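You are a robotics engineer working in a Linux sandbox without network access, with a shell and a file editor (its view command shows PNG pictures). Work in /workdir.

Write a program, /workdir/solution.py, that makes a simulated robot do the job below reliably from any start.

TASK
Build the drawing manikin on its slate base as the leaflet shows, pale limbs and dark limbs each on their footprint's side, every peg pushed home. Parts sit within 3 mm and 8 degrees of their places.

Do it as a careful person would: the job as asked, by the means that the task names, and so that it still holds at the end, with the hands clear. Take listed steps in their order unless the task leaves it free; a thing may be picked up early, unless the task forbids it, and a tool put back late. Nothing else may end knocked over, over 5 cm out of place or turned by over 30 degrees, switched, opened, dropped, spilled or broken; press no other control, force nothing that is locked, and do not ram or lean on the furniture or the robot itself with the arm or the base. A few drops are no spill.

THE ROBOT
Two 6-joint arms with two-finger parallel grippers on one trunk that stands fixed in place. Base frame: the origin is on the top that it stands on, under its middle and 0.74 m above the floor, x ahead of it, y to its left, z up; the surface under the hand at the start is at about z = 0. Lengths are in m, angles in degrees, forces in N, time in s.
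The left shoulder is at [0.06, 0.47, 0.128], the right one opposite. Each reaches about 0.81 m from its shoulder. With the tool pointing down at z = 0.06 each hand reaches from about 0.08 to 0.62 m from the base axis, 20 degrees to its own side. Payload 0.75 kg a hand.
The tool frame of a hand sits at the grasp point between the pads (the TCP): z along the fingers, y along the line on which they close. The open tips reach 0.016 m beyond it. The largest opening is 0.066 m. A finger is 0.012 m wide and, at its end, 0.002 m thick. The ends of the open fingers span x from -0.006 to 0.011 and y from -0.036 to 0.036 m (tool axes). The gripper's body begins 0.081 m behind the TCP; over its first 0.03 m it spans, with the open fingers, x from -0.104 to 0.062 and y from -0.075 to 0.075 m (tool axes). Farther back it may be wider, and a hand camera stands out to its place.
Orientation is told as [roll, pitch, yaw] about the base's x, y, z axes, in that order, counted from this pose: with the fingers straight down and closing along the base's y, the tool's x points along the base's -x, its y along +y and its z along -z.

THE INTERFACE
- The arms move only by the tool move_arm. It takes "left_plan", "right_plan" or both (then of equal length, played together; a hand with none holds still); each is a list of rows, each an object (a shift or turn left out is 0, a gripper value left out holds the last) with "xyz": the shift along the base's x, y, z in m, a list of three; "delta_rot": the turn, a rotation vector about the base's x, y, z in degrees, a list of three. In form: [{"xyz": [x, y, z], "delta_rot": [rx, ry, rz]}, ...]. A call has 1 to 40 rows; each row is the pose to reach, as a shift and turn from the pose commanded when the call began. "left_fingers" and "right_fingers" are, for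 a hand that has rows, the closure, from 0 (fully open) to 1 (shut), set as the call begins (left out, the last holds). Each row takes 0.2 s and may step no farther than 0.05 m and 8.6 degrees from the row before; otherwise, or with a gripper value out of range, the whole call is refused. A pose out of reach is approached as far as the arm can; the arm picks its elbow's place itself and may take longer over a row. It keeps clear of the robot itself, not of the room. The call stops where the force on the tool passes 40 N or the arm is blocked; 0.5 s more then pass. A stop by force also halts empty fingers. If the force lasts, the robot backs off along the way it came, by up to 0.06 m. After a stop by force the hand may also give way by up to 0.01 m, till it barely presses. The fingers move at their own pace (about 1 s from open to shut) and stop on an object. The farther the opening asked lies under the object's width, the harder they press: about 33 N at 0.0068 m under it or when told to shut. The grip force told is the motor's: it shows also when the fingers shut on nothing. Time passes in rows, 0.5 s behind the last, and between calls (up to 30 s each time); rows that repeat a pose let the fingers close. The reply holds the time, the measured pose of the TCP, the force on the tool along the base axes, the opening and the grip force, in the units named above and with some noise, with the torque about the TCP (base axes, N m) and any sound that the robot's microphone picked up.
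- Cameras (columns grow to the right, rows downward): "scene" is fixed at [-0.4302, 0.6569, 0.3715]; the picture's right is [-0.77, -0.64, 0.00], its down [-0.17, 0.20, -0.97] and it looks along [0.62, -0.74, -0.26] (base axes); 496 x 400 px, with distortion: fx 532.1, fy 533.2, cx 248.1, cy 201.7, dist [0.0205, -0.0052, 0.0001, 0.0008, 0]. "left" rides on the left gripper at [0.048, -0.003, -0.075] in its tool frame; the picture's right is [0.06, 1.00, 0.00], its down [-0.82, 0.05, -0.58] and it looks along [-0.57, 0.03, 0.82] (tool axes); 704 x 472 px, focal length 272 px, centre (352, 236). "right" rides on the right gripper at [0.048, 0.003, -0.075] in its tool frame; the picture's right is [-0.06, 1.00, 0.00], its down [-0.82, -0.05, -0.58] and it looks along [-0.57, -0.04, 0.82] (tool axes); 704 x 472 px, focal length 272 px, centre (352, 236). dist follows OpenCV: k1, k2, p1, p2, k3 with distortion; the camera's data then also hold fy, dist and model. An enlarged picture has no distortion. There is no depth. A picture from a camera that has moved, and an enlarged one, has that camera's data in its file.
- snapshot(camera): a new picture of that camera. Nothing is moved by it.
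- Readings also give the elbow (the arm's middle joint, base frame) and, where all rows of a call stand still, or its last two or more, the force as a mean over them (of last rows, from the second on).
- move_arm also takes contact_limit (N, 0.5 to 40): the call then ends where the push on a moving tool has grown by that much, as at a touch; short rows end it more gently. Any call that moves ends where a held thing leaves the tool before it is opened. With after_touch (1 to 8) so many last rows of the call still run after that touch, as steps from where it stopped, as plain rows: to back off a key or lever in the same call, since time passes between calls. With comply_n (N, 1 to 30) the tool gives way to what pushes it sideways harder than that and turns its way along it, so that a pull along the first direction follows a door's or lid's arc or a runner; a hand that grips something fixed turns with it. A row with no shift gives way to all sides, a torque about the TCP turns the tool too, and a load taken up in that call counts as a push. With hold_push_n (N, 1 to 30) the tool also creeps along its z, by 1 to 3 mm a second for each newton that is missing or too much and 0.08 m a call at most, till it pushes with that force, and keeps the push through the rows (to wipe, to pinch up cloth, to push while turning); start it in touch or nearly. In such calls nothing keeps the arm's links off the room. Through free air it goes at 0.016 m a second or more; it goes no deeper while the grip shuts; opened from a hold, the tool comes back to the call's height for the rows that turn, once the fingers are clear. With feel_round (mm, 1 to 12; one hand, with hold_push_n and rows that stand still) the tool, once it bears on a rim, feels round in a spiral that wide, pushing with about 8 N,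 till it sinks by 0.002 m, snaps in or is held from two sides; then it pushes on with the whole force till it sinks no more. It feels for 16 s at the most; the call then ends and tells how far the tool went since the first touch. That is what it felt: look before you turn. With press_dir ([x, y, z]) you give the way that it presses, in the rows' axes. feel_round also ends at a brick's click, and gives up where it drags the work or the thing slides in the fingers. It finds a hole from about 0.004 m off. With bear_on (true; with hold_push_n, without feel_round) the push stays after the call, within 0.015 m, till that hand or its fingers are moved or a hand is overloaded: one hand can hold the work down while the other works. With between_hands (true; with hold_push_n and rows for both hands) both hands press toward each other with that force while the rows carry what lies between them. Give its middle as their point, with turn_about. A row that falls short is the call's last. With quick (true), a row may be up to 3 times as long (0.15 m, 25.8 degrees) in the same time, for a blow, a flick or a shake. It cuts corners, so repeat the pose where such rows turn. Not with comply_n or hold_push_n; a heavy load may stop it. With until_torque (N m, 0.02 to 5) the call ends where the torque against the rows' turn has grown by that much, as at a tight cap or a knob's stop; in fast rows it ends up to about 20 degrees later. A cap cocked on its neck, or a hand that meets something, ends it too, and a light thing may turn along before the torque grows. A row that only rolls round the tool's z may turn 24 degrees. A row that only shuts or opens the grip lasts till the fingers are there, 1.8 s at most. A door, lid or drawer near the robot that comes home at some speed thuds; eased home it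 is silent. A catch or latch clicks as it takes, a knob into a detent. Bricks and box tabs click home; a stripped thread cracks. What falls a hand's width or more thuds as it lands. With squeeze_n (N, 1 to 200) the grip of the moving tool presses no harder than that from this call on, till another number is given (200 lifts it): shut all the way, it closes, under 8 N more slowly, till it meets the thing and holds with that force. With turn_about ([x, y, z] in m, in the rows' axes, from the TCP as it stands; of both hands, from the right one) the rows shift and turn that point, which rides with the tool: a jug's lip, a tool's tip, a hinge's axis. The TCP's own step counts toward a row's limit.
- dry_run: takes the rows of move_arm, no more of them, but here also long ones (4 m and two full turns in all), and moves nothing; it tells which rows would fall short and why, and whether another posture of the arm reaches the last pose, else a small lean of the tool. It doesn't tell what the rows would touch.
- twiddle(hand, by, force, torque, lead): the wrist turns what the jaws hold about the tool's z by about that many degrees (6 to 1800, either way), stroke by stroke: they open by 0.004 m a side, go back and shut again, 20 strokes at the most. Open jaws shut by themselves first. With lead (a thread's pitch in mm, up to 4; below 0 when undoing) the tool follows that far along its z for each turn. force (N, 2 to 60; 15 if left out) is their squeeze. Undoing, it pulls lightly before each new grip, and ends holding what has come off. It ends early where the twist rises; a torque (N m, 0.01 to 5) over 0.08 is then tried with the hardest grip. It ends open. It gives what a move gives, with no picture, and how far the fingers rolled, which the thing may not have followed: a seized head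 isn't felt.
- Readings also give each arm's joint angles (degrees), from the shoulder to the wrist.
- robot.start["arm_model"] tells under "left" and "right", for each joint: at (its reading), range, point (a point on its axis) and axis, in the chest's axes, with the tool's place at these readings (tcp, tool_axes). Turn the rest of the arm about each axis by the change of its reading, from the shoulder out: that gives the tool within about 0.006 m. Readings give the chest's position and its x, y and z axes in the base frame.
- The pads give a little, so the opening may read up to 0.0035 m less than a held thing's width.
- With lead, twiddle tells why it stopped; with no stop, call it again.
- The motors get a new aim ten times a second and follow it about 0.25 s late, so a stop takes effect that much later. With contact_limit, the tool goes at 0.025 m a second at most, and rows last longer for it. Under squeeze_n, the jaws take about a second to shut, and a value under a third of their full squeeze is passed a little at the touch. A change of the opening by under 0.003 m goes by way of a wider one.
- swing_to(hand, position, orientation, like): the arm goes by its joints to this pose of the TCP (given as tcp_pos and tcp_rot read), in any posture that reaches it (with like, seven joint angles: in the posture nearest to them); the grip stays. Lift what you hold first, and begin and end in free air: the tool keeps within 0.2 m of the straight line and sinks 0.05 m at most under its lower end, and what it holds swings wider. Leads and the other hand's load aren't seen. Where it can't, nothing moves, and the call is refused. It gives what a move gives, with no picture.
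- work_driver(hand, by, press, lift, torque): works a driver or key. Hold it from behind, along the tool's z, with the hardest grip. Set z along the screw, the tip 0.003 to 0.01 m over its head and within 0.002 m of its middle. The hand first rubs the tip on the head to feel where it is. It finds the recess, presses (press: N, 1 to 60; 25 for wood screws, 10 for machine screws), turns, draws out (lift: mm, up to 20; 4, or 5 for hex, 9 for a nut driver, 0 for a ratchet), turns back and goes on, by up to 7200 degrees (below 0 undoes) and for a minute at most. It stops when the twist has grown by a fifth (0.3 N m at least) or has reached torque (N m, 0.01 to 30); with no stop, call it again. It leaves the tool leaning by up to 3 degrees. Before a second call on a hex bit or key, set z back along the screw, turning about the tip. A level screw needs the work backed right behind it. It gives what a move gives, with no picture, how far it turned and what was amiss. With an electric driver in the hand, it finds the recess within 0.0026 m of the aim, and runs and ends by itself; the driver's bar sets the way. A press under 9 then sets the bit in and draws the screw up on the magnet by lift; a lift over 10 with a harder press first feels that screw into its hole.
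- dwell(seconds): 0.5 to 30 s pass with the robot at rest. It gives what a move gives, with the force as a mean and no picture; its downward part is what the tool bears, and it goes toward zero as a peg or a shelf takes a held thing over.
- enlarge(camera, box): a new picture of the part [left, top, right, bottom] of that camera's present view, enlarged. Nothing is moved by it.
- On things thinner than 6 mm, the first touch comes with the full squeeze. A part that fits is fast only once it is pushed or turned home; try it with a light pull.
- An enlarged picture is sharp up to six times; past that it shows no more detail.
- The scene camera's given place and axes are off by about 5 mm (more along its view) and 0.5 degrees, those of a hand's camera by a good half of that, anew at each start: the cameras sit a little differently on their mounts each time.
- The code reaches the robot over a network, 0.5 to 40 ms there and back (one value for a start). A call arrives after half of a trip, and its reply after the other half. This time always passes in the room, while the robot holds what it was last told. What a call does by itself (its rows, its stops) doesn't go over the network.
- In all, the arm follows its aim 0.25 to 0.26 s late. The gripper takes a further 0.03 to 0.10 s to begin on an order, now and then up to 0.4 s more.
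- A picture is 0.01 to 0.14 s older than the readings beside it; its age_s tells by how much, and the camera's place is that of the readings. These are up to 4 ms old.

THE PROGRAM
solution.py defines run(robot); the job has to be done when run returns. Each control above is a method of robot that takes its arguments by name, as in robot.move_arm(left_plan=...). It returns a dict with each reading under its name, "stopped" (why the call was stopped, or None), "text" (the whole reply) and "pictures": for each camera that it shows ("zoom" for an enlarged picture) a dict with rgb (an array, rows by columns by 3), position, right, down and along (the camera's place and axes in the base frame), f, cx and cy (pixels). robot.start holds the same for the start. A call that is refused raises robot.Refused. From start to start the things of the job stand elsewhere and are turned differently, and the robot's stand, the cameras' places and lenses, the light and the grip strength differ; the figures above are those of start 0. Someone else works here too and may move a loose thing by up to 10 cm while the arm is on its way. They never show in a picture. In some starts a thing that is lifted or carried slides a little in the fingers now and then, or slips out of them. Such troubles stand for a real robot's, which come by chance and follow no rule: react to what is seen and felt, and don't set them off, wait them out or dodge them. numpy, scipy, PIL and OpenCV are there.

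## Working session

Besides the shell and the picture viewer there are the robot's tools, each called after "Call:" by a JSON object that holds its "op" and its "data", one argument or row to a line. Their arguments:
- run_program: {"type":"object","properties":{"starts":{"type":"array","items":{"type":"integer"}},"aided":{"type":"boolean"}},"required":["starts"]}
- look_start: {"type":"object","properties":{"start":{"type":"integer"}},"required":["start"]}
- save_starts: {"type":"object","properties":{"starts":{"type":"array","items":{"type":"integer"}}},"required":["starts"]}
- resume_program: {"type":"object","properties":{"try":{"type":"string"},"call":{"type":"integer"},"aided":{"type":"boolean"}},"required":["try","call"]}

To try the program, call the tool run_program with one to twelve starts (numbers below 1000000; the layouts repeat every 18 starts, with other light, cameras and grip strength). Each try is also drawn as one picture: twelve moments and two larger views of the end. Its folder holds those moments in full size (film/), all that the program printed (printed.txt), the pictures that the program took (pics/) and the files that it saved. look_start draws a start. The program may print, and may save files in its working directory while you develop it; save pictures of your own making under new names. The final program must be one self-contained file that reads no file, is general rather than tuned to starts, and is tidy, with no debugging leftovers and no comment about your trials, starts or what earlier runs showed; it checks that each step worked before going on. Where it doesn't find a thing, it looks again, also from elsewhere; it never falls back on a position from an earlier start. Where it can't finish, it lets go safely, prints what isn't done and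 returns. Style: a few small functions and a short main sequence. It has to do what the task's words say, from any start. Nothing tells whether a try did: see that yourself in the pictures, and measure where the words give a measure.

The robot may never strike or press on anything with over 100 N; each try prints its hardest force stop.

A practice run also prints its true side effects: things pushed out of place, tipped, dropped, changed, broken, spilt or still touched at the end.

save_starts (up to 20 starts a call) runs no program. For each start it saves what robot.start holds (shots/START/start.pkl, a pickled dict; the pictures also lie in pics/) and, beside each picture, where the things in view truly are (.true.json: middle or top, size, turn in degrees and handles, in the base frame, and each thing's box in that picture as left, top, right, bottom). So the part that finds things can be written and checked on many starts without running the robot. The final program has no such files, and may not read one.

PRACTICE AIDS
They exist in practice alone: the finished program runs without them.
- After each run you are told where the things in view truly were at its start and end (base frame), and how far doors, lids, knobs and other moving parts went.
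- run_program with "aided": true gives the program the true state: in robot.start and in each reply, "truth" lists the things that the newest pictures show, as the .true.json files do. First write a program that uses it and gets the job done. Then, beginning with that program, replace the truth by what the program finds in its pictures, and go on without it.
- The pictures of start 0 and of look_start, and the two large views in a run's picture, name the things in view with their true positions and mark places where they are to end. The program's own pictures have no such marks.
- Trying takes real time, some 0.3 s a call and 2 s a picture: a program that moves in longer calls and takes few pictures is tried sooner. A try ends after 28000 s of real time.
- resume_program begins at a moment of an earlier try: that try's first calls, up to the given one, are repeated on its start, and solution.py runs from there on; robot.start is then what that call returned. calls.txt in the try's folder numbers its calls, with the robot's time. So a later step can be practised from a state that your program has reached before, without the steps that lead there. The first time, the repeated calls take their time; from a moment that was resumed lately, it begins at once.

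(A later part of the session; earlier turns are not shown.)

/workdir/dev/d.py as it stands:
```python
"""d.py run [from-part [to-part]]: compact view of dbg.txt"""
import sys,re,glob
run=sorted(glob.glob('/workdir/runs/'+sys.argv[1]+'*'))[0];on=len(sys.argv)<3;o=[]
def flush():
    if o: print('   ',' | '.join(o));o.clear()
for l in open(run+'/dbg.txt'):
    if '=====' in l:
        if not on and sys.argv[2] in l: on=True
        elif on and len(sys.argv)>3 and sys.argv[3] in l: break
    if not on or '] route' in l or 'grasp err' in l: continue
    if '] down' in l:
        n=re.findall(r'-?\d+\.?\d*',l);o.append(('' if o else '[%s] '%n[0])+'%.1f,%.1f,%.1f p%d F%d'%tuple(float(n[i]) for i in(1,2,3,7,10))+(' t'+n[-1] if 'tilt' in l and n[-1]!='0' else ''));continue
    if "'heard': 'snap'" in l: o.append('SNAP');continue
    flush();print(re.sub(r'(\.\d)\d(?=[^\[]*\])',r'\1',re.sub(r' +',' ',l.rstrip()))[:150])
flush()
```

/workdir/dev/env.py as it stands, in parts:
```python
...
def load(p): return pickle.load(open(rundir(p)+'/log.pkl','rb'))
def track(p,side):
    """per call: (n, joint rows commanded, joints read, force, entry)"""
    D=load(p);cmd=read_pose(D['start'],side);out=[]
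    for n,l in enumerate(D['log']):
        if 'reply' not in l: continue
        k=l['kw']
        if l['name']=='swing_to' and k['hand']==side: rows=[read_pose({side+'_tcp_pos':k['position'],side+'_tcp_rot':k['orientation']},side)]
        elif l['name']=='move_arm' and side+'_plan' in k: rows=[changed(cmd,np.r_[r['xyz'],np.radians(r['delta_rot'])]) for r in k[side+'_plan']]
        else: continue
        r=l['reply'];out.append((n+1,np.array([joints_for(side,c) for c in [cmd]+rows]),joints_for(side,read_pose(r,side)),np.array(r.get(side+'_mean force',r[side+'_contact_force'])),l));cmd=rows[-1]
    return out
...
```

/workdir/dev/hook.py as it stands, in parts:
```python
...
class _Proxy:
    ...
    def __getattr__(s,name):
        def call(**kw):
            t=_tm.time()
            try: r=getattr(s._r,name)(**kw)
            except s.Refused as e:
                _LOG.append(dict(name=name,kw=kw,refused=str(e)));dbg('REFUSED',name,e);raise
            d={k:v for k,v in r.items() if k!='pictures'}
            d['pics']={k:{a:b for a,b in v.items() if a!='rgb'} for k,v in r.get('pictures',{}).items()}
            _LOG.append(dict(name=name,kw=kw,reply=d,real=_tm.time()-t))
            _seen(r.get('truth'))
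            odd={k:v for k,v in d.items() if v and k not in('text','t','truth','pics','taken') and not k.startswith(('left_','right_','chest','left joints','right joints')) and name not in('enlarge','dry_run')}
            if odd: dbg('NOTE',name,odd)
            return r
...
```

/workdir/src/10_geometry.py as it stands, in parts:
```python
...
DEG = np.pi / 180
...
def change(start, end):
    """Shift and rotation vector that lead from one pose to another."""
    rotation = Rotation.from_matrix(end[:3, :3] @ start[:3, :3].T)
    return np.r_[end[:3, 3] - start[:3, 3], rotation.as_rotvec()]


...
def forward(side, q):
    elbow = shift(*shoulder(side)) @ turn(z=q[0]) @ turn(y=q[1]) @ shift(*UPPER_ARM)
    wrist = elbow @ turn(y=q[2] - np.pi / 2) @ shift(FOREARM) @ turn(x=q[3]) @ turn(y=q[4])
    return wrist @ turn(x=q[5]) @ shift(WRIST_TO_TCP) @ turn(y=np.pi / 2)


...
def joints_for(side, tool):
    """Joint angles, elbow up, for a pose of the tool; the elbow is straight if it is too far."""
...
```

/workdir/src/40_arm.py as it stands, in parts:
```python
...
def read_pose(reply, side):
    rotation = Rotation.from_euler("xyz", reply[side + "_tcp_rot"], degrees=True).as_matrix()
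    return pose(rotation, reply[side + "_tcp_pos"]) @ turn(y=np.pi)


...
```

View /tmp/b.png

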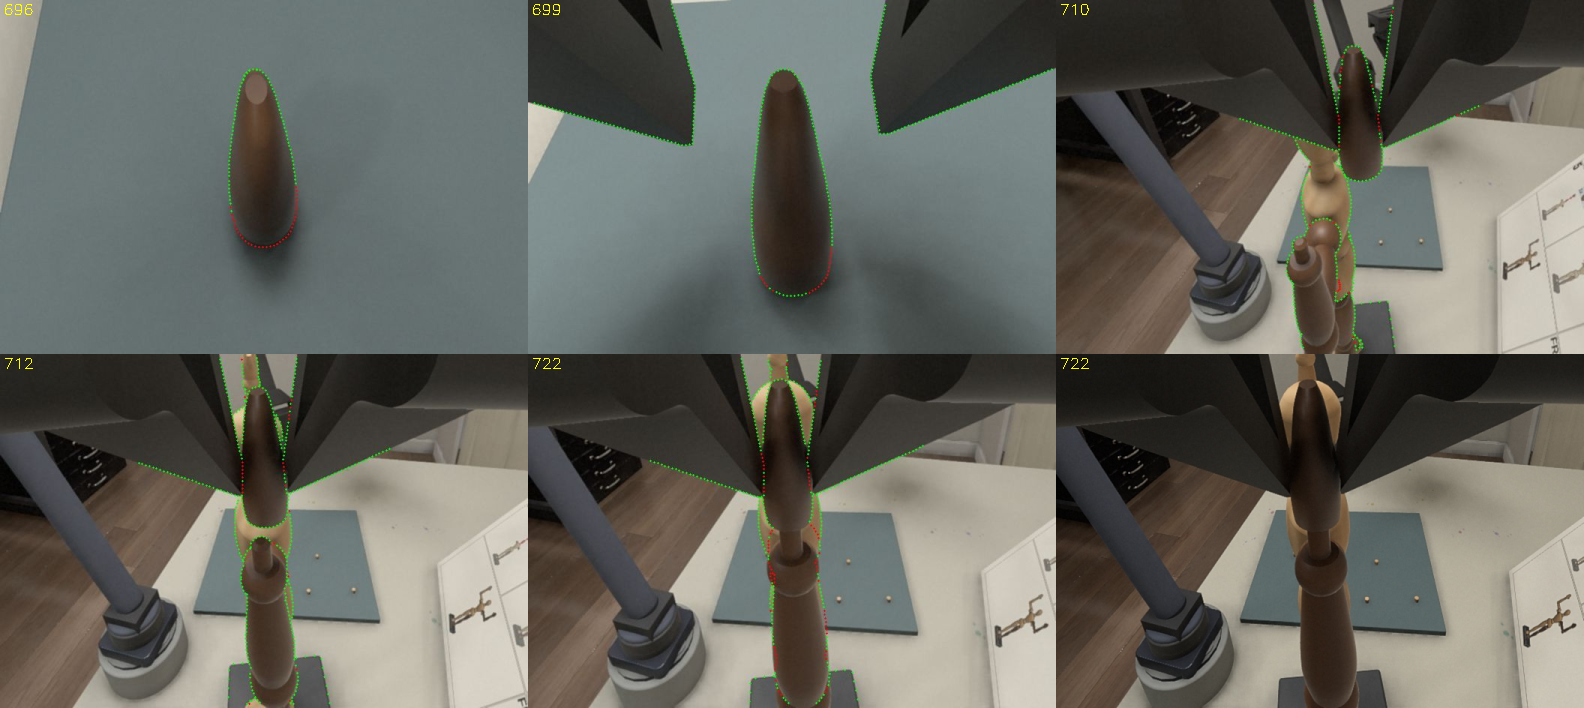

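```bash
cd /workdir; cat dev/bias2.py; python3 dev/d.py 033_start3 "dark forearm" | grep -v seen | head -32 | cut -c1-260; echo; python3 dev/d.py 033_start9 "pale hand" | head -44 | grep -v "held\|figure" | cut -c1-330
```

```text
"""believed offset while in the socket (forward, left of the hand) and height at the end"""
exec(open('/workdir/dev/env.py').read())
import collections
R=collections.defaultdict(list)
for r in sorted(glob.glob('/workdir/runs/'+sys.argv[1]+'*')):
    if r.endswith(('29_start8','29_start11')): continue
    for s in open(r+'/dbg.txt').read().split('=====')[1:]:
        p=PARTS[re.sub(r' \d+','',s.split('\n')[0]).strip()];E=[];F=[]
        for l in s.split('\n'):
            n=np.array(re.findall(r'-?\d+\.?\d*',l),float)
            if '] grip' in l: side=l.split()[2]
            if '] down' in l:
                e=apply(turn(z=-bearing(side,np.array([.18,0,0]))),n[1:4])*[1,SIDES[side],1]
                if n[3]<6: E.append(e)
                elif 0<n[3]-p.peg_length*1e3<4: F.append(e)
        if E and F: R[p.name].append(np.r_[np.mean(E,0)[:2],E[-1][2],F[-1][:2]])
for k,v in R.items(): print('%15s'%k,len(v),np.mean(v,0),np.std(v,0))
[518] ===== dark forearm 518
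[518] costs [0.6 0.6 0.7 0.7]
[520] grip right 20.00 [ 67.3 -8.0 142.9 6.9 25.4 -14.3] [76.2 -1.4 74.1 1.0 86.6 -2.5]
[523] locate [ 0.1 1.6 -0.5 0.1 0.0 -2.0] 0.71 0.95 vs truth [-6.1 -0.7 -0.5 0.2 0. 44.9] tilt 0
[526] locate [-0.4 0.4 0.2 0.0 -0.0 -0.8] 0.74 0.94 vs truth [-6.5 -0.3 -0.2 0.3 -0.1 44.1] tilt 0
[529] width 16.30 17.50
[532] figure [-0.2 -3.4 -0.4 0.5 -0.0 -0.1] 0.75 pp(0.1,0.0,-0.1,0.0) pu(-0.0,-0.0,-0.0,-0.0) du(-0.0,0.0,0.6,-0.0) pf(-0.0,-0.0,-0.0,-0.0)
[532] held [ 0.4 0.1 -0.2 1.0 0.5 -0.3] 0.89
[534] figure [-0.1 0.8 -1.4 0.6 -0.0 -0.1] 0.78 pp(-0.0,0.1,-0.3,0.0) pu(-0.0,-0.0,-0.0,-0.0) du(-0.5,-0.0,1.5,-0.1) pf(-0.0,-0.0,-0.0,-0.0)
[534] held [-0.2 -0.0 0.0 0.0 -0.5 0.0] 0.89
    [535] 0.0,1.2,16.5 p0 F9 | -1.8,0.8,12.8 p0 F9 | -0.3,0.3,11.3 p0 F8 t1 | 0.1,0.2,10.5 p0 F9 t1 | -0.2,-0.5,8.1 p0 F12 t1 | 0.0,-1.4,8.3 p0 F9 t2 | 1.3,-1.2,7.4 p0 F-3 t2 | -0.2,0.1,6.5 p0 F6 t3
[543] figure [-0.2 -0.9 1.2 -0.3 0.1 -0.3] 0.25 pp(0.4,0.0,0.3,0.1) pu(-0.0,-0.0,-0.0,-0.0) du(-0.1,0.0,0.5,-0.5) pf(-0.0,-0.0,-0.0,-0.0)
[543] TROUBLE the peg for the dark forearm is not where it was
[545] put right 0.00 [91.6 50.4 49.2 -4.1 61.0 14.7 ] [ 54.4 161.0 9. ]
    [548] -0.9,0.1,11.8 p0 F5 | -0.1,0.1,9.9 p0 F-2 | -0.5,-0.1,8.5 p0 F5 | 0.9,-0.1,5.5 p0 F4 | 0.6,0.3,2.6 p0 F4 | 0.1,1.8,0.7 p0 F0 | 0.1,2.1,0.7 p0 F1 | 0.1,1.8,0.7 p0 F-2 | -0.0,1.6,0.7 p1 F6 | -0.2,1.6,0.6 p1 F7 | -0.2,1.2,0.5 p1 F7
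[561] TROUBLE the right arm finds no free way
[561] ===== dark upper arm 561
[561] TROUBLE the right arm finds no free way
[561] ===== chest 561
[561] TROUBLE the right arm finds no free way
[561] ===== pelvis 561
[561] TROUBLE the right arm finds no free way
[561] ===== pale thigh 561
[561] TROUBLE the right arm finds no free way
[561] ===== pale shin 561
[561] TROUBLE the right arm finds no free way
[561] ===== pale foot 561
[561] TROUBLE the right arm finds no free way
[561] TROUBLE the right arm finds no free way
[561] TROUBLE the right arm finds no free way
[561] TROUBLE the right arm finds no free way
[561] TROUBLE the right arm finds no free way

[693] ===== pale hand 693
[693] costs [ 2.9 4.4 4.7 10.8]
[695] grip left 25.00 [-86.9 -32.7 162.8 -3.7 25.0 6.8 ] [-59.9 -13.7 77.1 -16. 95.8 34.6]
[698] locate [-0.9 -0.8 -0.2 -0. -0.1 0.3] 0.85 0.98 vs truth [ 4.5 -0.5 1.5 -0. -0.1 -1.3] tilt 0
[701] locate [-0.1 -0.4 -0.9 -0.0 0.0 -1.5] 0.80 0.98 vs truth [ 4.3 -1. 0.6 -0.1 -0.1 -2.9] tilt 0
[709] width 11.90 13.00
    [715] 1.2,-1.1,32.7 p0 F-11 | 0.6,-1.3,35.9 p0 F-11 | 1.5,-1.4,38.3 p1 F-11 | 1.9,-0.4,39.3 p2 F-11 | 1.0,-0.6,40.2 p2 F-8 | -0.1,0.3,42.5 p2 F-1
[720] MISSED TRUE [-1.6 -0.1 42.5 2. ] tilt 1
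    [726] 2.5,-5.1,27.2 p0 F0 | 3.4,-2.6,26.6 p0 F-4 | 3.0,-2.3,27.0 p0 F5 | 2.5,-0.9,27.4 p1 F10 | 0.7,0.2,27.0 p2 F-3 | 0.4,0.2,27.1 p2 F1 | 0.4,0.2,27.1 p2 F0
[732] MISSED TRUE [-2.6 -0.3 27.5 2. ] tilt 1
    [738] 4.2,-3.2,28.1 p0 F-8 | 1.3,-0.3,29.3 p0 F-8 | 1.0,-0.3,31.5 p1 F-10 | 1.1,-0.4,32.7 p2 F-11 | 0.3,-0.1,33.9 p2 F-10 | 0.6,-0.4,35.1 p2 F-11
[743] MISSED TRUE [-1.6 -0.1 35.5 2. ] tilt 2
    [749] 2.8,-1.9,27.9 p0 F-9 | 2.3,-0.4,31.3 p0 F-10 | 0.6,-0.2,33.2 p1 F-10 | 1.8,-0.1,34.9 p2 F-11 | 0.6,-0.6,36.0 p2 F-11 | 0.7,0.2,36.9 p2 F-5
[754] MISSED TRUE [-2.6 -0.3 37.5 3. ] tilt 2
    [760] 3.2,-2.0,27.9 p0 F-6 | 1.1,-2.0,30.6 p0 F-9 | 1.2,-0.6,31.7 p1 F-9 | 1.6,0.6,33.4 p2 F-11 | -0.6,0.2,35.5 p2 F-11 | 1.1,0.9,35.7 p2 F-8
[765] MISSED TRUE [-4.7 0.3 35.5 3. ] tilt 2
    [771] 2.9,-0.9,28.9 p0 F-8 | 0.1,1.4,32.3 p0 F-10 | 3.3,-4.7,30.2 p1 F-10 | 2.0,-2.5,31.9 p1 F10 | 2.0,-1.8,32.6 p2 F8 | 1.2,-1.9,32.5 p2 F0 | 0.3,-0.8,32.1 p2 F11
[777] MISSED TRUE [-1.6 -0.2 33.5 3. ] tilt 3
[779] TROUBLE the pale hand does not find its peg
[781] put left 0.00 [-88.9 47.1 56.4 12.9 52.4 -27.2] [ 108.4 -165.8 9. ]
```

```bash
cd /workdir; python3 dev/d.py 033_start11 "pale hand" | grep -v seen | head -24 | cut -c1-260; echo; grep -E "seen dark hand|fallen|examined" runs/033_start15/dbg.txt | head -8;  python3 dev/d.py 033_start9 "chest" neck| grep -v "held\|figure" | cut -c1-200 | head -40; python3 dev/d.py 033_start0 | grep -B8 "does not get" | cut -c1-200
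```

```text
[533] ===== pale hand 533
[533] costs [1.3 2.5 2.9 5.9]
[535] grip left 25.00 [-78.7 -22.7 157.0 -16.7 22.3 29.2] [-81.0 -7.9 71.1 3.6 91.3 -9.7]
[538] locate [ 0.9 0.6 0.1 0. -0.0 0.0] 0.79 0.98 vs truth [-2.1 1.6 0.7 -0. -0.1 1.3] tilt 0
[541] locate [-0.0 -0.2 -1.3 -0.0 0.0 -1.2] 0.75 0.98 vs truth [-2.1 1.4 -0.6 -0.1 -0. 0.1] tilt 0
[545] width 12.00 13.00
[548] figure [-3.5 2.6 0.3 -1.0 -0.4 0.3] 0.84 pp(0.0,-0.0,-0.0,0.2) pu(0.1,-0.1,0.5,0.2) du(0.0,0.0,0.0,0.0) pf(-0.0,0.0,-0.6,0.0) df(-0.0,-0.0,-0.0,
[548] held [-0.3 0.0 0.4 0.3 -0.2 -0.1] 0.82
[550] figure [-0. -0.2 -0.5 0.3 0.0 0.0] 0.84 pp(0.1,-0.1,0.0,0.3) pu(0.2,-0.1,0.7,0.1) du(-0.1,-0.0,0.6,0.2) pf(0.0,0.1,-0.2,-0.0) df(-0.1,-0.1,-0.0,
[550] held [ 0.1 -0.0 -0.0 0.2 0.1 -0.1] 0.79
    [551] -0.0,0.7,19.1 p0 F7 | 0.1,0.3,16.8 p0 F10 | -0.1,0.4,14.7 p0 F10 | 0.1,-0.0,14.6 p0 F10 | 0.3,0.3,13.5 p0 F10 | 0.3,0.3,13.4 p0 F9 | -0.1,-0.7,9.9 p1 F10 | -0.3,-0.5,7.2 p0 F11 | -0.3,0.3,5.2 p0 F12
[560] figure [ 0.1 0.3 -0.3 -0.1 0.1 0.3] 0.84 pp(0.1,-0.0,-0.1,0.1) pu(-0.1,-0.0,0.5,0.4) du(-0.0,-0.0,-0.0,-0.0) pf(-0.1,-0.0,-0.4,-0.0) df(-0.0,-0.
[560] held [ 0.5 -0.0 0.1 0.3 0.2 -0.3] 0.78
[560] sunk 0.35 4.86 tilt 0
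    [561] 0.5,1.1,2.2 p0 F5 | 0.0,0.3,1.5 p0 F7 | -0.2,-0.2,1.1 p0 F9 | -0.0,-0.1,0.7 p0 F9 | -0.0,-0.2,-0.2 p1 F9
[572] check [-3.1 1.0 0.0 -0.3 -1.5 8.0] 0.70 0.82 TRUE [-0.6 1.1 -0.5 9. ] tilt 1 pp(0.0,-0.0,0.0,1.1) pu(0.4,0.6,0.5,-0.5) du(0.3,0.1,0.4,-0.4) pf(0
[572] RESEAT
[589] check [-3.1 1.0 0.2 -0.3 -1.5 0.8] 0.70 0.83 TRUE [ 0. 0.2 -0.5 1. ] tilt 1 pp(0.0,-0.0,0.0,1.0) pu(0.4,0.6,0.5,-0.4) du(0.3,0.1,0.5,-0.5) pf(0.
[589] RESEAT
[605] check [-3.2 0.5 0.2 -0.1 -1.6 -0.2] 0.69 0.83 TRUE [ 0. 0.2 -0.5 0. ] tilt 1 pp(0.1,0.0,0.0,1.0) pu(0.4,0.5,0.5,-0.4) du(0.3,0.0,0.3,-0.3) pf(0.
[605] RESEAT
[623] check [-2.9 0.3 0.2 0.0 -1.4 0.2] 0.75 0.83 TRUE [ 0. 0.2 -0.5 0. ] tilt 1 pp(0.0,-0.0,0.1,1.1) pu(0.4,0.5,0.5,-0.4) du(0.3,0.1,0.4,-0.3) pf(0.6
[623] ===== dark hand 623
[623] costs [ 8.9 16.7 inf inf]

[44] seen dark hand 0.77 vs truth [ 1.6 -0.7  0.1  0.   0.1  0.5] tilt 0
[656] examined dark hand 0.58 0.09 vs truth [ 2.5 -1.  -1.4 -0.   0.1 -0. ] tilt 0
[664] seen dark hand 0.70 vs truth [ 2.1 -0.7  0.8  0.1 -0.  -0.1] tilt 0
[664] fallen dark hand 0.69 0.06 vs truth [ 2.1 -0.7  0.7  0.1 -0.  -0.2] tilt 0
[670] examined dark hand 0.60 0.08 vs truth [ 1.9 -0.6 -1.   0.1 -0.   1.1] tilt 0
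[744] seen dark hand 0.69 vs truth [ 1.9 -0.5  0.4  0.1 -0.  -0.2] tilt 0
[744] fallen dark hand 0.69 0.08 vs truth [ 1.9 -0.5  0.2  0.1 -0.  -0.2] tilt 0
[750] examined dark hand 0.61 0.12 vs truth [ 3.3 -0.6 -2.7  0.1  0.   0.9] tilt 0
[273] ===== chest 273
[273] costs [1.8 1.8 2.1 2.1]
[275] grip right 30.00 [ 39.3 5.1 124.9 21.0 73.6 -146.6] [79.7 17.8 58.1 0.3 73.7 -0.5 ]
[278] locate [-0.9 3.7 -0.4 -0.2 -0.1 -0.3] 0.91 0.99 vs truth [-5.7 -0.5 1. -0.3 -0.2 -1.5] tilt 0
[280] MOVED manikin chest [ 208 -258 45] [ 176 -200 45] -3.00 6.00 0
[281] locate [-0.5 0.9 0.7 -0. 0.0 -0.3] 0.02 0.00 vs truth [ 25.8 -57.5 1.7 -0.2 -0.2 -10.9] tilt 0
[281] TROUBLE the chest is not where it was
[283] ===== pelvis 283
[288] check [-0.1 0.3 -0.2 -0.1 0.2 -0.1] 0.83 0.87 TRUE [0. 0. 0.8 0. ] tilt 0 pp(-0.3,-0.1,0.2,-0.1)
[288] ===== chest 288
[297] seen chest 0.72 vs truth [-3.1 -3.8 -0.4 0.3 0.1 -0.6] tilt 0
[297] seen head 0.74
[297] seen dark upper arm 0.74 vs truth [-2.6 -2.3 0.3 -0. 0. -1.3] tilt 0
[297] seen dark forearm 0.82 vs truth [-1.6 -2.4 -4.2 -0.1 -0.1 92.2] tilt 0
[297] seen dark hand 0.72 vs truth [-2.8 -1.8 -0.1 0. 0.1 -0.8] tilt 0
[297] fallen chest 0.75 0.27 vs truth [ -2.9 -3.8 -0.9 -0.1 -0.4 179.5] tilt 0
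[303] examined chest 0.62 0.20 vs truth [ -1.7 -4. -2. 0.3 -0. 179.5] tilt 0
[312] seen pale upper arm 0.89 vs truth [ 3.7 -2.4 1.9 0. 0. -0.8] tilt 0
[312] seen pale forearm 0.90 vs truth [ 2.7 -2.8 1.6 -0.1 -0. 88.7] tilt 0
[312] seen pale hand 0.89 vs truth [ 4.3 -0.7 1.7 -0. -0. -0.7] tilt 0
[312] seen neck 0.81 vs truth [ 6.2 -1.5 0.5 0. -0. 88.6] tilt 0
[329] seen chest 0.54 vs truth [ -4.8 -6.9 1.6 0. 0.1 -172.9] tilt 0
[329] fallen chest 0.52 0.12 vs truth [-2.9 -6.3 -1.8 0.1 -0. 7.5] tilt 0
[335] examined chest 0.64 1.03 vs truth [ -3.5 -4.4 1. 1.2 1.1 179.5] tilt 0
[352] fallen chest 0.50 99.09 vs truth [ 17.7 -89.7 21.4 50.5 -116.5 -106.2] tilt 0
[359] examined chest 0.63 0.14 vs truth [ -1.1 -4.6 -2.6 0.2 0.2 179.5] tilt 0
[359] TROUBLE the chest is nowhere to be seen
[359] ===== pelvis 359
[364] check [-0.1 0.3 -0.2 -0.1 0.2 -0.1] 0.84 0.84 TRUE [0. 0. 0.8 0. ] tilt 0 pp(-0.3,-0.1,0.2,-0.1)
[364] ===== chest 364
[373] seen chest 0.72 vs truth [ -2.9 -4.2 -0.5 0. -0.2 179.4] tilt 0
[373] seen head 0.72
[373] seen dark upper arm 0.74 vs truth [-2.3 -2.5 1.2 0. -0. -1.4] tilt 0
[373] seen dark forearm 0.82 vs truth [-1.6 -2.7 -3.8 -0.1 -0.1 91.9] tilt 0
[373] seen dark hand 0.71 vs truth [-2.7 -2. 0.2 0. 0.1 -0.7] tilt 0
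[373] fallen chest 0.75 0.13 vs truth [-2.9 -4.2 -0.5 0.1 0. -0.6] tilt 0
[379] examined chest 0.76 1.06 vs truth [-3.9 -4. 1.8 -0.8 0.7 -0.5] tilt 0
[379] costs [inf inf inf inf]
[379] costs [inf inf inf inf]
[381] costs [1.8 1.8 2.2 2.2]
[495] sunk 0.09 5.45 tilt 0
    [496] 0.2,0.1,3.8 p0 F8 | 0.8,0.7,0.3 p0 F5
[504] check [-0.5 -0.2 -0.5 -0.0 -0.9 0.1] 0.70 0.85 TRUE [-0.7 1.9 -0.7 25. ] tilt 1 pp(-0.1,0.1,0.0,0.7) pu(0.3,0.1,0.4,-0.6) du(-0.4,-0.2,1.0,0.2) 
[504] ===== dark forearm 504
[504] costs [0.6 0.7 0.8 1.1]
[506] grip right 20.00 [ 74.5 -9.1 143.9 -10.7 25.9 22.7] [65.0 -8.7 82.9 0.2 84.9 0.7]
[509] locate [ 1.8 3.1 -1.8 -0.0 -0.1 -2.2] 0.70 0.96 vs truth [ 1.9 1.6 -1.1 -0. -0.2 45.4] tilt 0
[512] locate [-0.5 -0.0 1.3 0.0 -0.1 -0.6] 0.74 0.92 vs truth [ 1.4 1.5 0.3 -0. -0.4 44.7] tilt 0
[519] TROUBLE the right hand does not get to its place
--
[533] seen dark forearm 0.76 vs truth [ 0.5 0.5 2.2 0.1 -0.1 92.6] tilt 0
[533] seen dark hand 0.70 vs truth [ 2.4 -2.2 3.1 0.1 0.1 1.6] tilt 0
[533] fallen dark forearm 0.76 0.08 vs truth [ 0.5 0.5 2. 0.1 -0.1 92.8] tilt 0
[539] examined dark forearm 0.77 0.20 vs truth [ 0.9 1.2 0.3 -0.2 -0. 92.4] tilt 0
[539] costs [0.8 1.0 1.1 1.2]
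[541] grip right 20.00 [ 78.8 -7.1 141.9 -22.2 30.3 51.1] [64.8 -8.2 82.4 0.2 85.3 0.7]
[543] locate [ 0.9 0.3 -1.2 0.1 -0.0 2.8 ] 0.71 0.98 vs truth [ 1.8 1.5 -0.8 -0.1 -0.2 50.2] tilt 0
[546] locate [-0.2 -0.1 1.0 -0.0 -0.1 0.9 ] 0.78 0.92 vs truth [ 1.6 1.4 0.2 -0.2 -0.4 51.1] tilt 0
[553] TROUBLE the right hand does not get to its place
```

```bash
cd /workdir; cat > dev/drift.py <<'E'
"""drift.py run side a b: commanded minus read pose per call"""
exec(open('/workdir/dev/env.py').read())
side=sys.argv[2]
for n,Q,q,F,l in track(sys.argv[1],side):
    if int(sys.argv[3])<=n<=int(sys.argv[4]):
        r=l['reply'];rows=l['kw'].get(side+'_plan',[{}])
        print(n,l['name'][:5],len(Q)-1,'t',r['t'],'lead',np.round((Q[-1]-q)/DEG,1),'mm',np.round(change(forward(side,q),forward(side,Q[-1]))[:3]*1e3,1),'q',np.round(q/DEG).astype(int),'rot %.0f'%np.linalg.norm(rows[-1].get('delta_rot',0)),[ (k,v) for k,v in r.items() if k not in('text','t','truth','pics','stopped') and not k.startswith(('left_','right_','chest','left joints','right joints'))] or '')
E
python3 dev/drift.py 033_start9 left 690 722; python3 dev/drift.py 033_start0 right 470 521 | tail -22
```

```text
694 move_ 6 t 994.5 lead [-0.1  0.  -0.5  0.   0.1 -0. ] mm [ 0.8 -1.   2.5] q [-44 -30 115   1  98   0] rot 0 
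697 move_ 10 t 1000.8 lead [-0.6 -0.6  0.1  0.5 -0.3 -0.9] mm [-0.3 -0.5  1.7] q [-85 -51 148  -2  60   6] rot 53 
699 move_ 6 t 1003.2 lead [-0.4 -0.5 -0.   0.5 -0.2 -0.6] mm [ 0.3 -0.4  2. ] q [-85 -51 148  -2  60   6] rot 0 
700 move_ 9 t 1005.6 lead [-0.5 -0.6  0.2  0.3  0.1 -0.5] mm [-1.1  0.6  1. ] q [-87 -35 161  -1  32   4] rot 0 
702 move_ 5 t 1007.7 lead [ 0.2  0.3  0.2 -0.7 -0.8  1. ] mm [-0.  -0.6 -1.3] q [-86 -32 163  -4  27   9] rot 2 
703 move_ 1 t 1008.5 lead [-0.   0.4  0.4 -0.6 -1.   1.1] mm [-0.7 -0.2 -1.9] q [-86 -32 163  -4  27   9] rot 0 
704 move_ 1 t 1009.2 lead [-0.4  0.5  0.5 -0.7 -1.2  1.3] mm [-1.9  0.1 -2.6] q [-86 -32 163  -4  27   9] rot 0 
705 move_ 1 t 1009.9 lead [-0.4  0.5  0.7 -0.7 -1.4  1.3] mm [-2.2  0.6 -3.4] q [-86 -32 163  -4  27   9] rot 0 
706 move_ 1 t 1010.6 lead [-0.5  0.6  0.8 -0.8 -1.4  1.3] mm [-2.7  1.5 -4.3] q [-86 -32 163  -4  27   9] rot 0 
707 move_ 1 t 1011.3 lead [-0.5  0.8  0.8 -0.9 -1.4  1.5] mm [-2.9  2.2 -5.1] q [-86 -32 163  -4  27   9] rot 0 
708 move_ 1 t 1012.0 lead [-0.4  0.9  0.8 -1.  -1.4  1.5] mm [-2.9  2.3 -5.3] q [-86 -32 163  -4  27   9] rot 0 
709 move_ 6 t 1014.1 lead [ 0.1  0.8  0.8 -2.4 -1.4  3.2] mm [-3.2  2.2 -5.2] q [-86 -32 163  -3  27   7] rot 0 
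710 move_ 12 t 1017.2 lead [-0.4 -1.1  0.5 -0.2 -0.   0.5] mm [-2.3  2.1 -0.1] q [-85 -50 146  -1  60   5] rot 2 
711 move_ 20 t 1022.3 lead [-0.6 -1.7  2.8  0.2 -1.   1. ] mm [-5.7  2.7 -3.1] q [-53  -2  48 -18 115  34] rot 8 
713 move_ 6 t 1024.9 lead [-0.2 -2.2  2.5 -0.1 -0.8  0.7] mm [-6.2  7.2 -0.6] q [-60 -11  68 -14 102  32] rot 2 
715 move_ 1 t 1027.0 lead [-0.2 -1.7  2.4 -0.2 -0.8  1. ] mm [-5.3  4.9 -2.7] q [-60 -11  67 -14 104  32] rot 1 
716 move_ 1 t 1027.7 lead [ 0.1 -1.5  2.  -0.4 -0.4  1.3] mm [-4.3  5.6 -1.8] q [-61 -10  65 -14 105  31] rot 0 
717 move_ 1 t 1028.4 lead [ 0.3 -1.6  2.2 -0.6 -0.7  1.3] mm [-3.6  5.4 -1.5] q [-60  -9  64 -14 106  31] rot 0 
718 move_ 1 t 1029.1 lead [-0.1 -1.5  1.8 -0.3 -0.5  0.9] mm [-4.6  4.8 -0.9] q [-60  -9  63 -15 106  32] rot 0 
719 move_ 1 t 1029.8 lead [-0.2 -1.5  1.8 -0.2 -0.4  1. ] mm [-4.7  5.1 -1.1] q [-60  -9  63 -14 106  31] rot 0 
720 move_ 1 t 1030.7 lead [ 0.1 -1.6  2.3 -0.4 -0.9  0.9] mm [-3.9  4.4 -2.2] q [-60  -9  62 -15 107  32] rot 0 
721 move_ 8 t 1032.8 lead [-0.2 -2.2  2.6 -0.3 -0.9  1. ] mm [-6.3  6.9 -0.7] q [-60 -11  68 -14 103  32] rot 1 
722 move_ 6 t 1034.6 lead [ 0.1 -1.8  2.7 -0.4 -0.8  1.2] mm [-4.5  4.9 -2.5] q [-55  -3  50 -17 113  34] rot 1 
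472 move_ 10 t 652.2 lead [-0.6 -1.4  0.8 -0.1 -0.4 -1.4] mm [-1.3 -4.7  0.5] q [ 47 -28 113  -4  97   2] rot 41 
505 move_ 6 t 701.4 lead [-0.2 -1.5  0.5 -0.4 -0.6 -1.1] mm [-0.5 -3.2  3.1] q [ 46 -28 113  -4  97   2] rot 0 
508 move_ 9 t 707.4 lead [ 0.  -1.3  1.2 -0.8 -1.2 -0.5] mm [ 1.  -2.5  0.9] q [ 76 -22 131 -10  53  19] rot 29 
510 move_ 6 t 709.8 lead [-0.1 -1.3  1.1 -0.5 -1.1 -0.9] mm [ 0.9 -2.4  1.3] q [ 77 -22 131 -10  53  20] rot 0 
511 move_ 9 t 712.1 lead [ 0.  -1.2  1.3 -1.2 -1.2  0.3] mm [ 0.3 -2.9  1.1] q [ 76  -9 140 -15  31  27] rot 1 
513 move_ 4 t 713.9 lead [ 0.3 -1.2  1.4 -1.9 -1.5  1. ] mm [-0.4 -2.6  1.4] q [ 77  -7 142 -17  28  30] rot 0 
514 move_ 1 t 714.6 lead [ 0.2 -2.   1.5 -2.2 -1.2  1.3] mm [ 0.3 -2.3  5.4] q [ 77  -7 142 -18  27  30] rot 1 
515 move_ 1 t 715.4 lead [ 0.2 -2.1  1.5 -2.2 -1.4  1.6] mm [ 0.4 -1.7  6. ] q [ 77  -7 142 -17  27  30] rot 0 
516 move_ 1 t 716.1 lead [ 0.3 -2.1  1.5 -2.2 -1.4  1.6] mm [ 0.2 -1.6  6. ] q [ 77  -7 142 -17  27  30] rot 0 
517 move_ 1 t 716.9 lead [ 0.3 -2.1  1.4 -2.2 -1.4  1.6] mm [ 0.2 -1.5  6. ] q [ 77  -7 142 -18  27  30] rot 0 
518 move_ 1 t 717.6 lead [ 0.3 -2.1  1.4 -2.2 -1.4  1.6] mm [ 0.2 -1.5  6. ] q [ 77  -7 142 -18  27  30] rot 0 
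519 move_ 1 t 718.4 lead [ 0.3 -2.1  1.4 -2.2 -1.4  1.6] mm [ 0.1 -1.4  6. ] q [ 77  -7 142 -18  27  30] rot 0 
520 move_ 6 t 720.1 lead [ 0.3 -2.   1.4 -2.2 -1.4  1.6] mm [ 0.2 -1.3  5.9] q [ 77  -7 142 -18  27  30] rot 0 
521 move_ 11 t 722.9 lead [ 0.4 -2.   0.2 -0.9 -0.4  0.1] mm [0.3 0.2 9.7] q [ 78 -23 133 -11  53  25] rot 2 
```

```bash
cd /workdir; python3 dev/drift.py 033_start0 right 330 472 | awk '$3>1' | cut -c1-150; python3 dev/drift.py 033_start9 left 100 694 | awk '$3>8' | cut -c1-150 | tail -22
```

```text
344 move_ 10 t 493.4 lead [ 0.2  0.1 -0.9 -0.  -0.6  0.1] mm [-0.4  2.5  6.4] q [ 82 -27  86 -11  93  11] rot 39 
348 move_ 6 t 497.6 lead [ 0.2  0.  -0.7 -0.2 -0.3  0.2] mm [0.1 1.3 5. ] q [ 82 -27  86 -10  92  11] rot 0 
350 move_ 22 t 502.7 lead [ 0.1  0.   0.  -0.1  0.2  0.4] mm [ 0.3 -0.5  0.3] q [119 -12 125 -15 101 165] rot 111 
352 move_ 6 t 505.0 lead [ 0.  -0.  -0.1 -0.   0.1  0.1] mm [ 0.1 -0.   0.6] q [119 -12 125 -15 101 165] rot 0 
353 move_ 10 t 507.6 lead [ 0.  -0.   0.1 -0.2 -0.3  0.1] mm [ 0.2  0.5 -0.5] q [117  -7 141 -17  80 165] rot 4 
355 move_ 5 t 509.4 lead [-0.1  0.1  0.  -0.1  0.   0.1] mm [ 0.7 -0.  -0.2] q [117  -5 143 -17  75 166] rot 1 
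360 move_ 6 t 514.3 lead [ 0.3  0.1  0.2  0.1  0.9 -0.5] mm [ 1.  -3.6  1.2] q [117  -5 143 -17  75 166] rot 0 
361 move_ 12 t 517.2 lead [ 0.4 -0.6 -0.8  0.1  1.2 -0.7] mm [-1.3 -0.8  6.1] q [119 -13 126 -15 100 164] rot 4 
362 move_ 23 t 522.6 lead [-0.6 -2.   1.9  0.5 -2.4 -1.7] mm [ 1.5 -4.2  8.1] q [68  4 53  2 91 -8] rot 118 
364 move_ 6 t 524.9 lead [-0.2 -2.9  2.2  0.2 -2.  -0.8] mm [-1.6 -8.5 12. ] q [74  3 62 -1 83 -4] rot 0 
382 move_ 2 t 538.8 lead [-0.  -1.5  0.7 -0.  -1.4 -0.6] mm [-0.5 -3.   9.4] q [73  0 69 -1 78 -4] rot 3 
383 move_ 6 t 541.1 lead [-0.1 -1.6  0.8  0.  -1.4 -0.7] mm [-0.5 -3.3  9.3] q [73  1 69 -1 79 -4] rot 0 
384 move_ 9 t 543.5 lead [-0.2 -1.9  1.8 -0.1 -1.8 -0.8] mm [ 0.5 -4.9  6.6] q [73  6 44  0 99 -3] rot 3 
385 move_ 7 t 545.5 lead [ 0.4 -2.   1.2 -0.7 -1.1 -0.6] mm [-0.  -6.6  4. ] q [ 83 -25  81 -10  96  12] rot 9 
391 move_ 10 t 551.3 lead [-0.9 -1.6  0.5 -0.2 -0.5 -1.9] mm [ 0.1 -5.1  2.9] q [ 47 -29 113  -4  97   3] rot 39 
430 move_ 6 t 597.8 lead [-0.7 -1.3  0.2 -0.3 -0.5 -1.9] mm [ 1.3 -3.6  3.8] q [ 47 -29 114  -4  97   3] rot 0 
433 move_ 10 t 603.8 lead [-0.5 -2.3  1.   0.3 -0.7 -1.6] mm [ 0.4 -3.1  3.5] q [ 78 -35 141   1  57 -13] rot 51 
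435 move_ 6 t 606.2 lead [-0.5 -2.3  1.   0.3 -0.7 -1.6] mm [ 0.5 -3.   3.7] q [ 78 -35 141   1  57 -13] rot 0 
436 move_ 10 t 608.7 lead [-0.3 -1.3  1.4  1.1 -1.5 -2.3] mm [-0.9 -2.1  0.3] q [ 79 -20 152   2  31 -14] rot 1 
438 move_ 4 t 610.4 lead [-0.4 -1.1  1.3  0.8 -1.3 -2. ] mm [ 0.1 -2.6  0.2] q [ 79 -17 153   4  26 -16] rot 0 
445 move_ 6 t 617.3 lead [-0.3 -2.1  1.2  0.7 -1.2 -2. ] mm [ 0.2 -0.8  4.4] q [ 79 -18 154   4  26 -17] rot 0 
446 move_ 12 t 620.3 lead [-0.2 -2.1 -0.1 -0.1 -0.2 -0.8] mm [1.4 0.6 9.6] q [ 79 -33 140   0  56 -11] rot 4 
447 move_ 16 t 624.4 lead [-0.8 -1.9  1.6  1.1 -1.4 -1.6] mm [-0.3 -4.8  7.7] q [ 62  14  45  10 109 -39] rot 17 
449 move_ 6 t 626.9 lead [-0.4 -2.9  1.9  0.6 -1.6 -1.3] mm [-2.6 -7.5 11.6] q [ 66   7  62   7  98 -39] rot 2 
463 move_ 2 t 637.8 lead [-0.4 -1.3  0.3  0.5 -0.8 -1.3] mm [-0.1 -1.9  8.2] q [ 66   4  71   8  92 -40] rot 1 
464 move_ 6 t 639.9 lead [-0.4 -1.3  0.6  0.7 -0.8 -1.4] mm [-0.1 -2.5  7. ] q [ 66   4  71   8  92 -40] rot 0 
465 move_ 9 t 642.3 lead [-0.7 -2.   1.8  0.7 -1.4 -1. ] mm [-0.3 -5.3  6.3] q [ 65  12  41   9 114 -36] rot 3 
466 move_ 7 t 644.3 lead [-0.1 -1.9  1.1 -0.4 -1.3 -1.1] mm [ 0.2 -5.7  4. ] q [ 75 -30  91  -5  90   4] rot 38 
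472 move_ 10 t 652.2 lead [-0.6 -1.4  0.8 -0.1 -0.4 -1.4] mm [-1.3 -4.7  0.5] q [ 47 -28 113  -4  97   2] rot 41 
365 move_ 10 t 534.3 lead [-0.  -0.6  0.  -0.2  0.2  0.1] mm [-1.9  1.   1.6] q [-44 -31 114   1  98   0] rot 34 
456 move_ 10 t 684.5 lead [ 0.2 -0.1 -0.7  0.1 -0.3  0.1] mm [ 1.1 -1.   5.3] q [-103  -30   98   21   91  -40] rot 34 
462 move_ 20 t 693.6 lead [ 0.  -0.1  0.2 -0.2  0.1 -0.3] mm [-0.2  1.4  0.1] q [-105  -11  126   10  100 -165] rot 117 
465 move_ 10 t 698.4 lead [ 0.1 -0.3  0.2  0.1 -0.1 -0.2] mm [0.7 0.5 0.1] q [-102   -3  141   11   79 -168] rot 0 
471 move_ 11 t 706.3 lead [-0.2 -1.2 -0.6 -0.1  0.4 -0.1] mm [-1.5 -1.5  5.8] q [-105  -10  126   10  100 -165] rot 2 
472 move_ 24 t 712.4 lead [ 0.2 -0.2 -0.7 -0.2 -0.4  0.3] mm [ 1.1 -0.2  7.1] q [-75 -10  77   4  80  -5] rot 128 
489 move_ 9 t 728.6 lead [-0.1 -0.3 -0.6  0.1 -0.1 -0.2] mm [-0.5  0.6  5.9] q [-82 -12  74  10  85 -11] rot 0 
496 move_ 10 t 737.5 lead [-0.2 -0.8  0.4 -0.1 -0.2 -0.2] mm [-2.1  0.6  1. ] q [-44 -30 114   1  98   0] rot 33 
531 move_ 10 t 786.8 lead [-1.   0.1 -0.8  0.5  0.5 -1. ] mm [-2.5  0.8  3.8] q [-107  -26   82   24  105  -39] rot 33 
537 move_ 13 t 793.1 lead [-0.  -0.7  0.2 -0.4 -0.4  0.3] mm [-0.8 -0.8  2.1] q [-67 -35 140  -8  58  26] rot 35 
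540 move_ 9 t 797.7 lead [-0.2 -0.2  0.3 -0.6 -0.3  0.3] mm [-1.7  0.  -0.1] q [-69 -21 152 -12  34  30] rot 1 
545 move_ 12 t 805.4 lead [-0.1 -0.7 -0.7  0.1  0.  -0.4] mm [ 1. -3.  7.] q [-68 -34 140  -7  58  24] rot 1 
546 move_ 14 t 809.0 lead [-0.1 -0.2 -1.  -0.1  0.4 -0.2] mm [-1.7  0.6  6.5] q [-63  -1  64 -11 101  32] rot 9 
570 move_ 9 t 831.3 lead [ 0.2 -0.4 -0.6 -0.3  0.2 -0.2] mm [-1.   1.9  6.1] q [-67  -3  62  -9 106  28] rot 1 
571 move_ 9 t 833.6 lead [-0.4 -0.6 -0.1  0.6  0.1 -0.3] mm [0.8 2.8 3.6] q [-103  -33   93   20   98  -36] rot 41 
577 move_ 10 t 838.9 lead [ 0.3 -0.1 -0.1 -0.2 -0.   0.3] mm [0.5 0.1 1.1] q [-44 -30 114   1  98   0] rot 35 
618 move_ 19 t 895.0 lead [-0.1 -0.2 -0.  -0.2 -0.1 -0.2] mm [-0.6 -1.2  1.6] q [-39  -2 117 -32  83 121] rot 112 
621 move_ 10 t 899.9 lead [-0.1 -0.1  0.1 -0.2 -0.3  0.1] mm [-0. -1. -0.] q [-45   6 127 -37  65 128] rot 0 
627 move_ 12 t 908.1 lead [ 0.1 -1.  -1.  -0.   0.4 -0.1] mm [ 2.7 -1.9  9.3] q [-40  -3 117 -32  83 121] rot 1 
628 move_ 23 t 914.1 lead [-0.5 -0.2  0.   0.4 -0.6 -0.7] mm [-0.9 -1.2  1.8] q [-62 -25  91  -3  82   7] rot 83 
644 move_ 9 t 930.6 lead [-0.1 -0.1 -0.9  0.1  0.3 -0.3] mm [-0.5  1.2  6. ] q [-68 -27  88  -1  85   0] rot 0 
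651 move_ 9 t 940.3 lead [-0.2  0.2 -0.1  0.1  0.2 -0.1] mm [-0.  -0.3  0.1] q [-44 -31 114   0  98   0] rot 36 
```

```bash
cd /workdir; cat > /tmp/q.py <<'E'
exec(open('/workdir/dev/env.py').read())
D=load('033_start9')
for j in D['start']['arm_model']['left']['joints'] if 'joints' in D['start']['arm_model']['left'] else D['start']['arm_model']['left'].items(): print(j)
for n in (1,2,3,702,703,705,708):
    r=D['log'][n-1]['reply'];print(n,D['log'][n-1]['name'],r['t'],r['left_joint angles'],joints_for('left',read_pose(r,'left'))/DEG)
D=load('033_start0')
for n in (355,356,357,359,360,700,703,706):
    r=D['log'][n-1]['reply'];print(n,D['log'][n-1]['name'],r['t'],r['right_joint angles'],joints_for('right',read_pose(r,'right'))/DEG)
E
python3 /tmp/q.py; grep -H "grasp err" runs/03[23]*/dbg.txt | python3 -c "
import sys,re,numpy as np
for l in sys.stdin:
    n=np.array(re.findall(r'-?\d+\.?\d*',l.split('err')[1]),float)
    if np.linalg.norm(n[:3])>1.1: print(l.strip()[5:])"; python3 dev/drift.py 033_start0 right 697 709;python3 dev/drift.py 033_start0 right 353 361
```

```text
('at', [8.39, -16.21, 0.0, 89.09, 0.01, 107.7, 8.43])
('range', [[-175.0, 175.0], [-104.0, 70.0], [0.0, 0.0], [2.0, 178.0], [-175.0, 175.0], [-105.0, 126.0], [-175.0, 175.0]])
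('point', [[0.06, 0.47, -0.048], [0.06, 0.47, 0.0], [0.06, 0.47, 0.0], [0.0337, 0.4739, 0.3047], [0.2228, 0.446, 0.3636], [0.3174, 0.432, 0.393], [0.3163, 0.4322, 0.2883]])
('axis', [[0.0, 0.0, -1.0], [0.1459, 0.9893, 0.0], [0.0, 0.0, 0.0], [0.1459, 0.9893, 0.0], [-0.9455, 0.1395, -0.2943], [0.146, 0.9893, -0.0002], [0.0101, -0.0013, 0.9999]])
('slides', [False, False, False, False, False, False, False])
('tcp', [0.3154, 0.4323, 0.1933])
('tool_axes', [[-1.0, -0.0014, 0.0093], [-0.0014, 1.0, 0.0013], [-0.0093, 0.0013, -1.0]])
1 swing_to 1.6 [44.9, -30.4, 0.0, 114.0, 0.1, 96.3, -0.3] [-44.88 -30.43 113.99  -0.1   96.24   0.21]
2 swing_to 3.1 [44.9, -30.4, 0.0, 114.1, 0.1, 96.2, -0.3] [-44.88 -30.47 114.09  -0.1   96.18   0.21]
3 move_arm 5.5 [45.1, -30.6, 0.0, 114.3, 0.1, 96.1, -0.2] [-45.06 -30.66 114.29  -0.1   96.07   0.13]
702 move_arm 1007.7 [86.0, -32.4, 0.0, 162.6, 3.8, 26.9, -8.5] [-85.92 -32.38 162.65  -3.91  26.95   8.63]
703 move_arm 1008.5 [85.9, -32.3, 0.0, 162.7, 4.0, 26.9, -8.7] [-85.72 -32.29 162.68  -4.23  26.86   9.01]
705 move_arm 1009.9 [85.8, -32.3, 0.0, 162.7, 4.0, 26.8, -8.7] [-85.71 -32.3  162.7   -4.24  26.83   9.02]
708 move_arm 1012.0 [85.8, -32.2, 0.0, 162.7, 4.0, 26.8, -8.7] [-85.8  -32.34 162.78  -4.17  26.8    8.88]
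355 move_arm 509.4 [116.7, -4.6, 0.0, 142.6, -16.6, 75.2, 166.0] [116.74  -4.64 142.57 -16.66  75.28 166.02]
356 move_arm 510.1 [116.7, -4.6, 0.0, 142.6, -16.7, 75.2, 166.0] [116.67  -4.53 142.54 -16.67  75.32 166.07]
357 move_arm 510.9 [116.7, -4.6, 0.0, 142.6, -16.7, 75.2, 166.0] [116.67  -4.55 142.59 -16.67  75.29 166.08]
359 move_arm 512.4 [116.7, -4.6, 0.0, 142.7, -16.7, 75.2, 166.0] [116.71  -4.61 142.69 -16.71  75.24 166.05]
360 move_arm 514.3 [116.7, -4.5, 0.0, 142.7, -16.7, 75.2, 166.0] [116.66  -4.51 142.62 -16.67  75.32 166.  ]
700 move_arm 971.3 [98.7, -30.6, 0.0, 164.0, -14.0, 18.6, 16.9] [ 98.72 -30.67 164.06 -14.05  18.54  16.88]
703 move_arm 973.5 [99.3, -31.2, 0.0, 164.9, -14.4, 17.8, 17.0] [ 99.31 -31.32 164.97 -14.41  17.78  17.08]
706 move_arm 975.8 [99.2, -31.2, 0.0, 165.0, -13.9, 17.8, 16.2] [ 99.18 -31.3  165.04 -13.75  17.7   16.08]
033_start0/dbg.txt:[444] grasp err [-0.13  1.64 -1.07 -0.54  0.18 -0.47]
033_start0/dbg.txt:[587] grasp err [ 0.58  1.86  0.39 -0.33  0.15 -0.04]
033_start0/dbg.txt:[706] grasp err [-2.06  1.13 -1.13 -0.59  0.53  0.08]
033_start9/dbg.txt:[708] grasp err [ 0.42 -0.38  1.29 -0.    0.11  0.42]
697 move_ 6 t 966.9 lead [ 0.9 -2.1  0.7 -0.8  0.  -0. ] mm [-0.1 -2.5  2.6] q [104 -55 150 -12  56  18] rot 0 
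698 move_ 10 t 969.4 lead [ 0.2 -1.6  1.1 -1.  -0.6  0.1] mm [ 0.5 -2.4  0.8] q [ 99 -35 162 -13  25  16] rot 4 
700 move_ 5 t 971.3 lead [ 0.3 -1.5  1.3 -1.9 -1.   1.1] mm [ 0.3 -2.9  0.1] q [ 99 -31 164 -14  19  17] rot 1 
701 move_ 1 t 972.0 lead [ 1.1 -2.1  1.3 -3.4 -0.8  3.3] mm [-0.8 -2.2  2.3] q [ 99 -31 165 -13  18  15] rot 1 
702 move_ 1 t 972.8 lead [ 1.3 -2.1  1.3 -3.3 -0.8  3.1] mm [-1.6 -2.   2.5] q [ 99 -31 165 -13  18  16] rot 0 
703 move_ 1 t 973.5 lead [ 0.8 -1.9  1.1 -2.2 -0.6  1.6] mm [-0.9 -2.   2.2] q [ 99 -31 165 -14  18  17] rot 0 
704 move_ 1 t 974.2 lead [ 0.6 -2.   1.1 -2.9 -0.4  2.6] mm [ 0.8 -2.   2.3] q [ 99 -31 165 -14  18  16] rot 0 
705 move_ 1 t 975.0 lead [ 0.9 -2.   1.1 -2.9 -0.3  2.6] mm [-0.1 -2.2  2.3] q [ 99 -31 165 -14  18  16] rot 0 
706 move_ 1 t 975.8 lead [ 0.9 -2.   1.1 -2.9 -0.2  2.6] mm [ 0.  -2.3  2.2] q [ 99 -31 165 -14  18  16] rot 0 
707 move_ 6 t 977.7 lead [ 0.6 -1.9  1.  -1.3 -0.3  0.7] mm [-0.7 -2.4  2. ] q [ 99 -31 165 -15  18  18] rot 0 
708 move_ 12 t 980.7 lead [ 1.6 -2.4 -0.  -1.2  0.4  0.9] mm [-1.6 -1.4  7.9] q [100 -52 150  -8  55  11] rot 3 
709 move_ 18 t 985.0 lead [-0.9 -2.1  2.2  0.9 -1.6 -1.9] mm [-1.5 -4.9  6.1] q [ 50  11  36  23 116 -42] rot 14 
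353 move_ 10 t 507.6 lead [ 0.  -0.   0.1 -0.2 -0.3  0.1] mm [ 0.2  0.5 -0.5] q [117  -7 141 -17  80 165] rot 4 
355 move_ 5 t 509.4 lead [-0.1  0.1  0.  -0.1  0.   0.1] mm [ 0.7 -0.  -0.2] q [117  -5 143 -17  75 166] rot 1 
356 move_ 1 t 510.1 lead [ 0.1  0.1  0.1  0.   0.5 -0.3] mm [ 0.8 -2.1  0.7] q [117  -5 143 -17  75 166] rot 1 
357 move_ 1 t 510.9 lead [ 0.3  0.   0.1  0.1  0.7 -0.4] mm [ 0.6 -2.6  1.1] q [117  -5 143 -17  75 166] rot 0 
358 move_ 1 t 511.6 lead [ 0.3  0.2  0.1  0.1  0.8 -0.5] mm [ 0.9 -3.2  0.9] q [117  -5 143 -17  75 166] rot 0 
359 move_ 1 t 512.4 lead [ 0.3  0.2  0.1  0.1  1.  -0.6] mm [ 1.  -3.6  1.2] q [117  -5 143 -17  75 166] rot 0 
360 move_ 6 t 514.3 lead [ 0.3  0.1  0.2  0.1  0.9 -0.5] mm [ 1.  -3.6  1.2] q [117  -5 143 -17  75 166] rot 0 
361 move_ 12 t 517.2 lead [ 0.4 -0.6 -0.8  0.1  1.2 -0.7] mm [-1.3 -0.8  6.1] q [119 -13 126 -15 100 164] rot 4 
```

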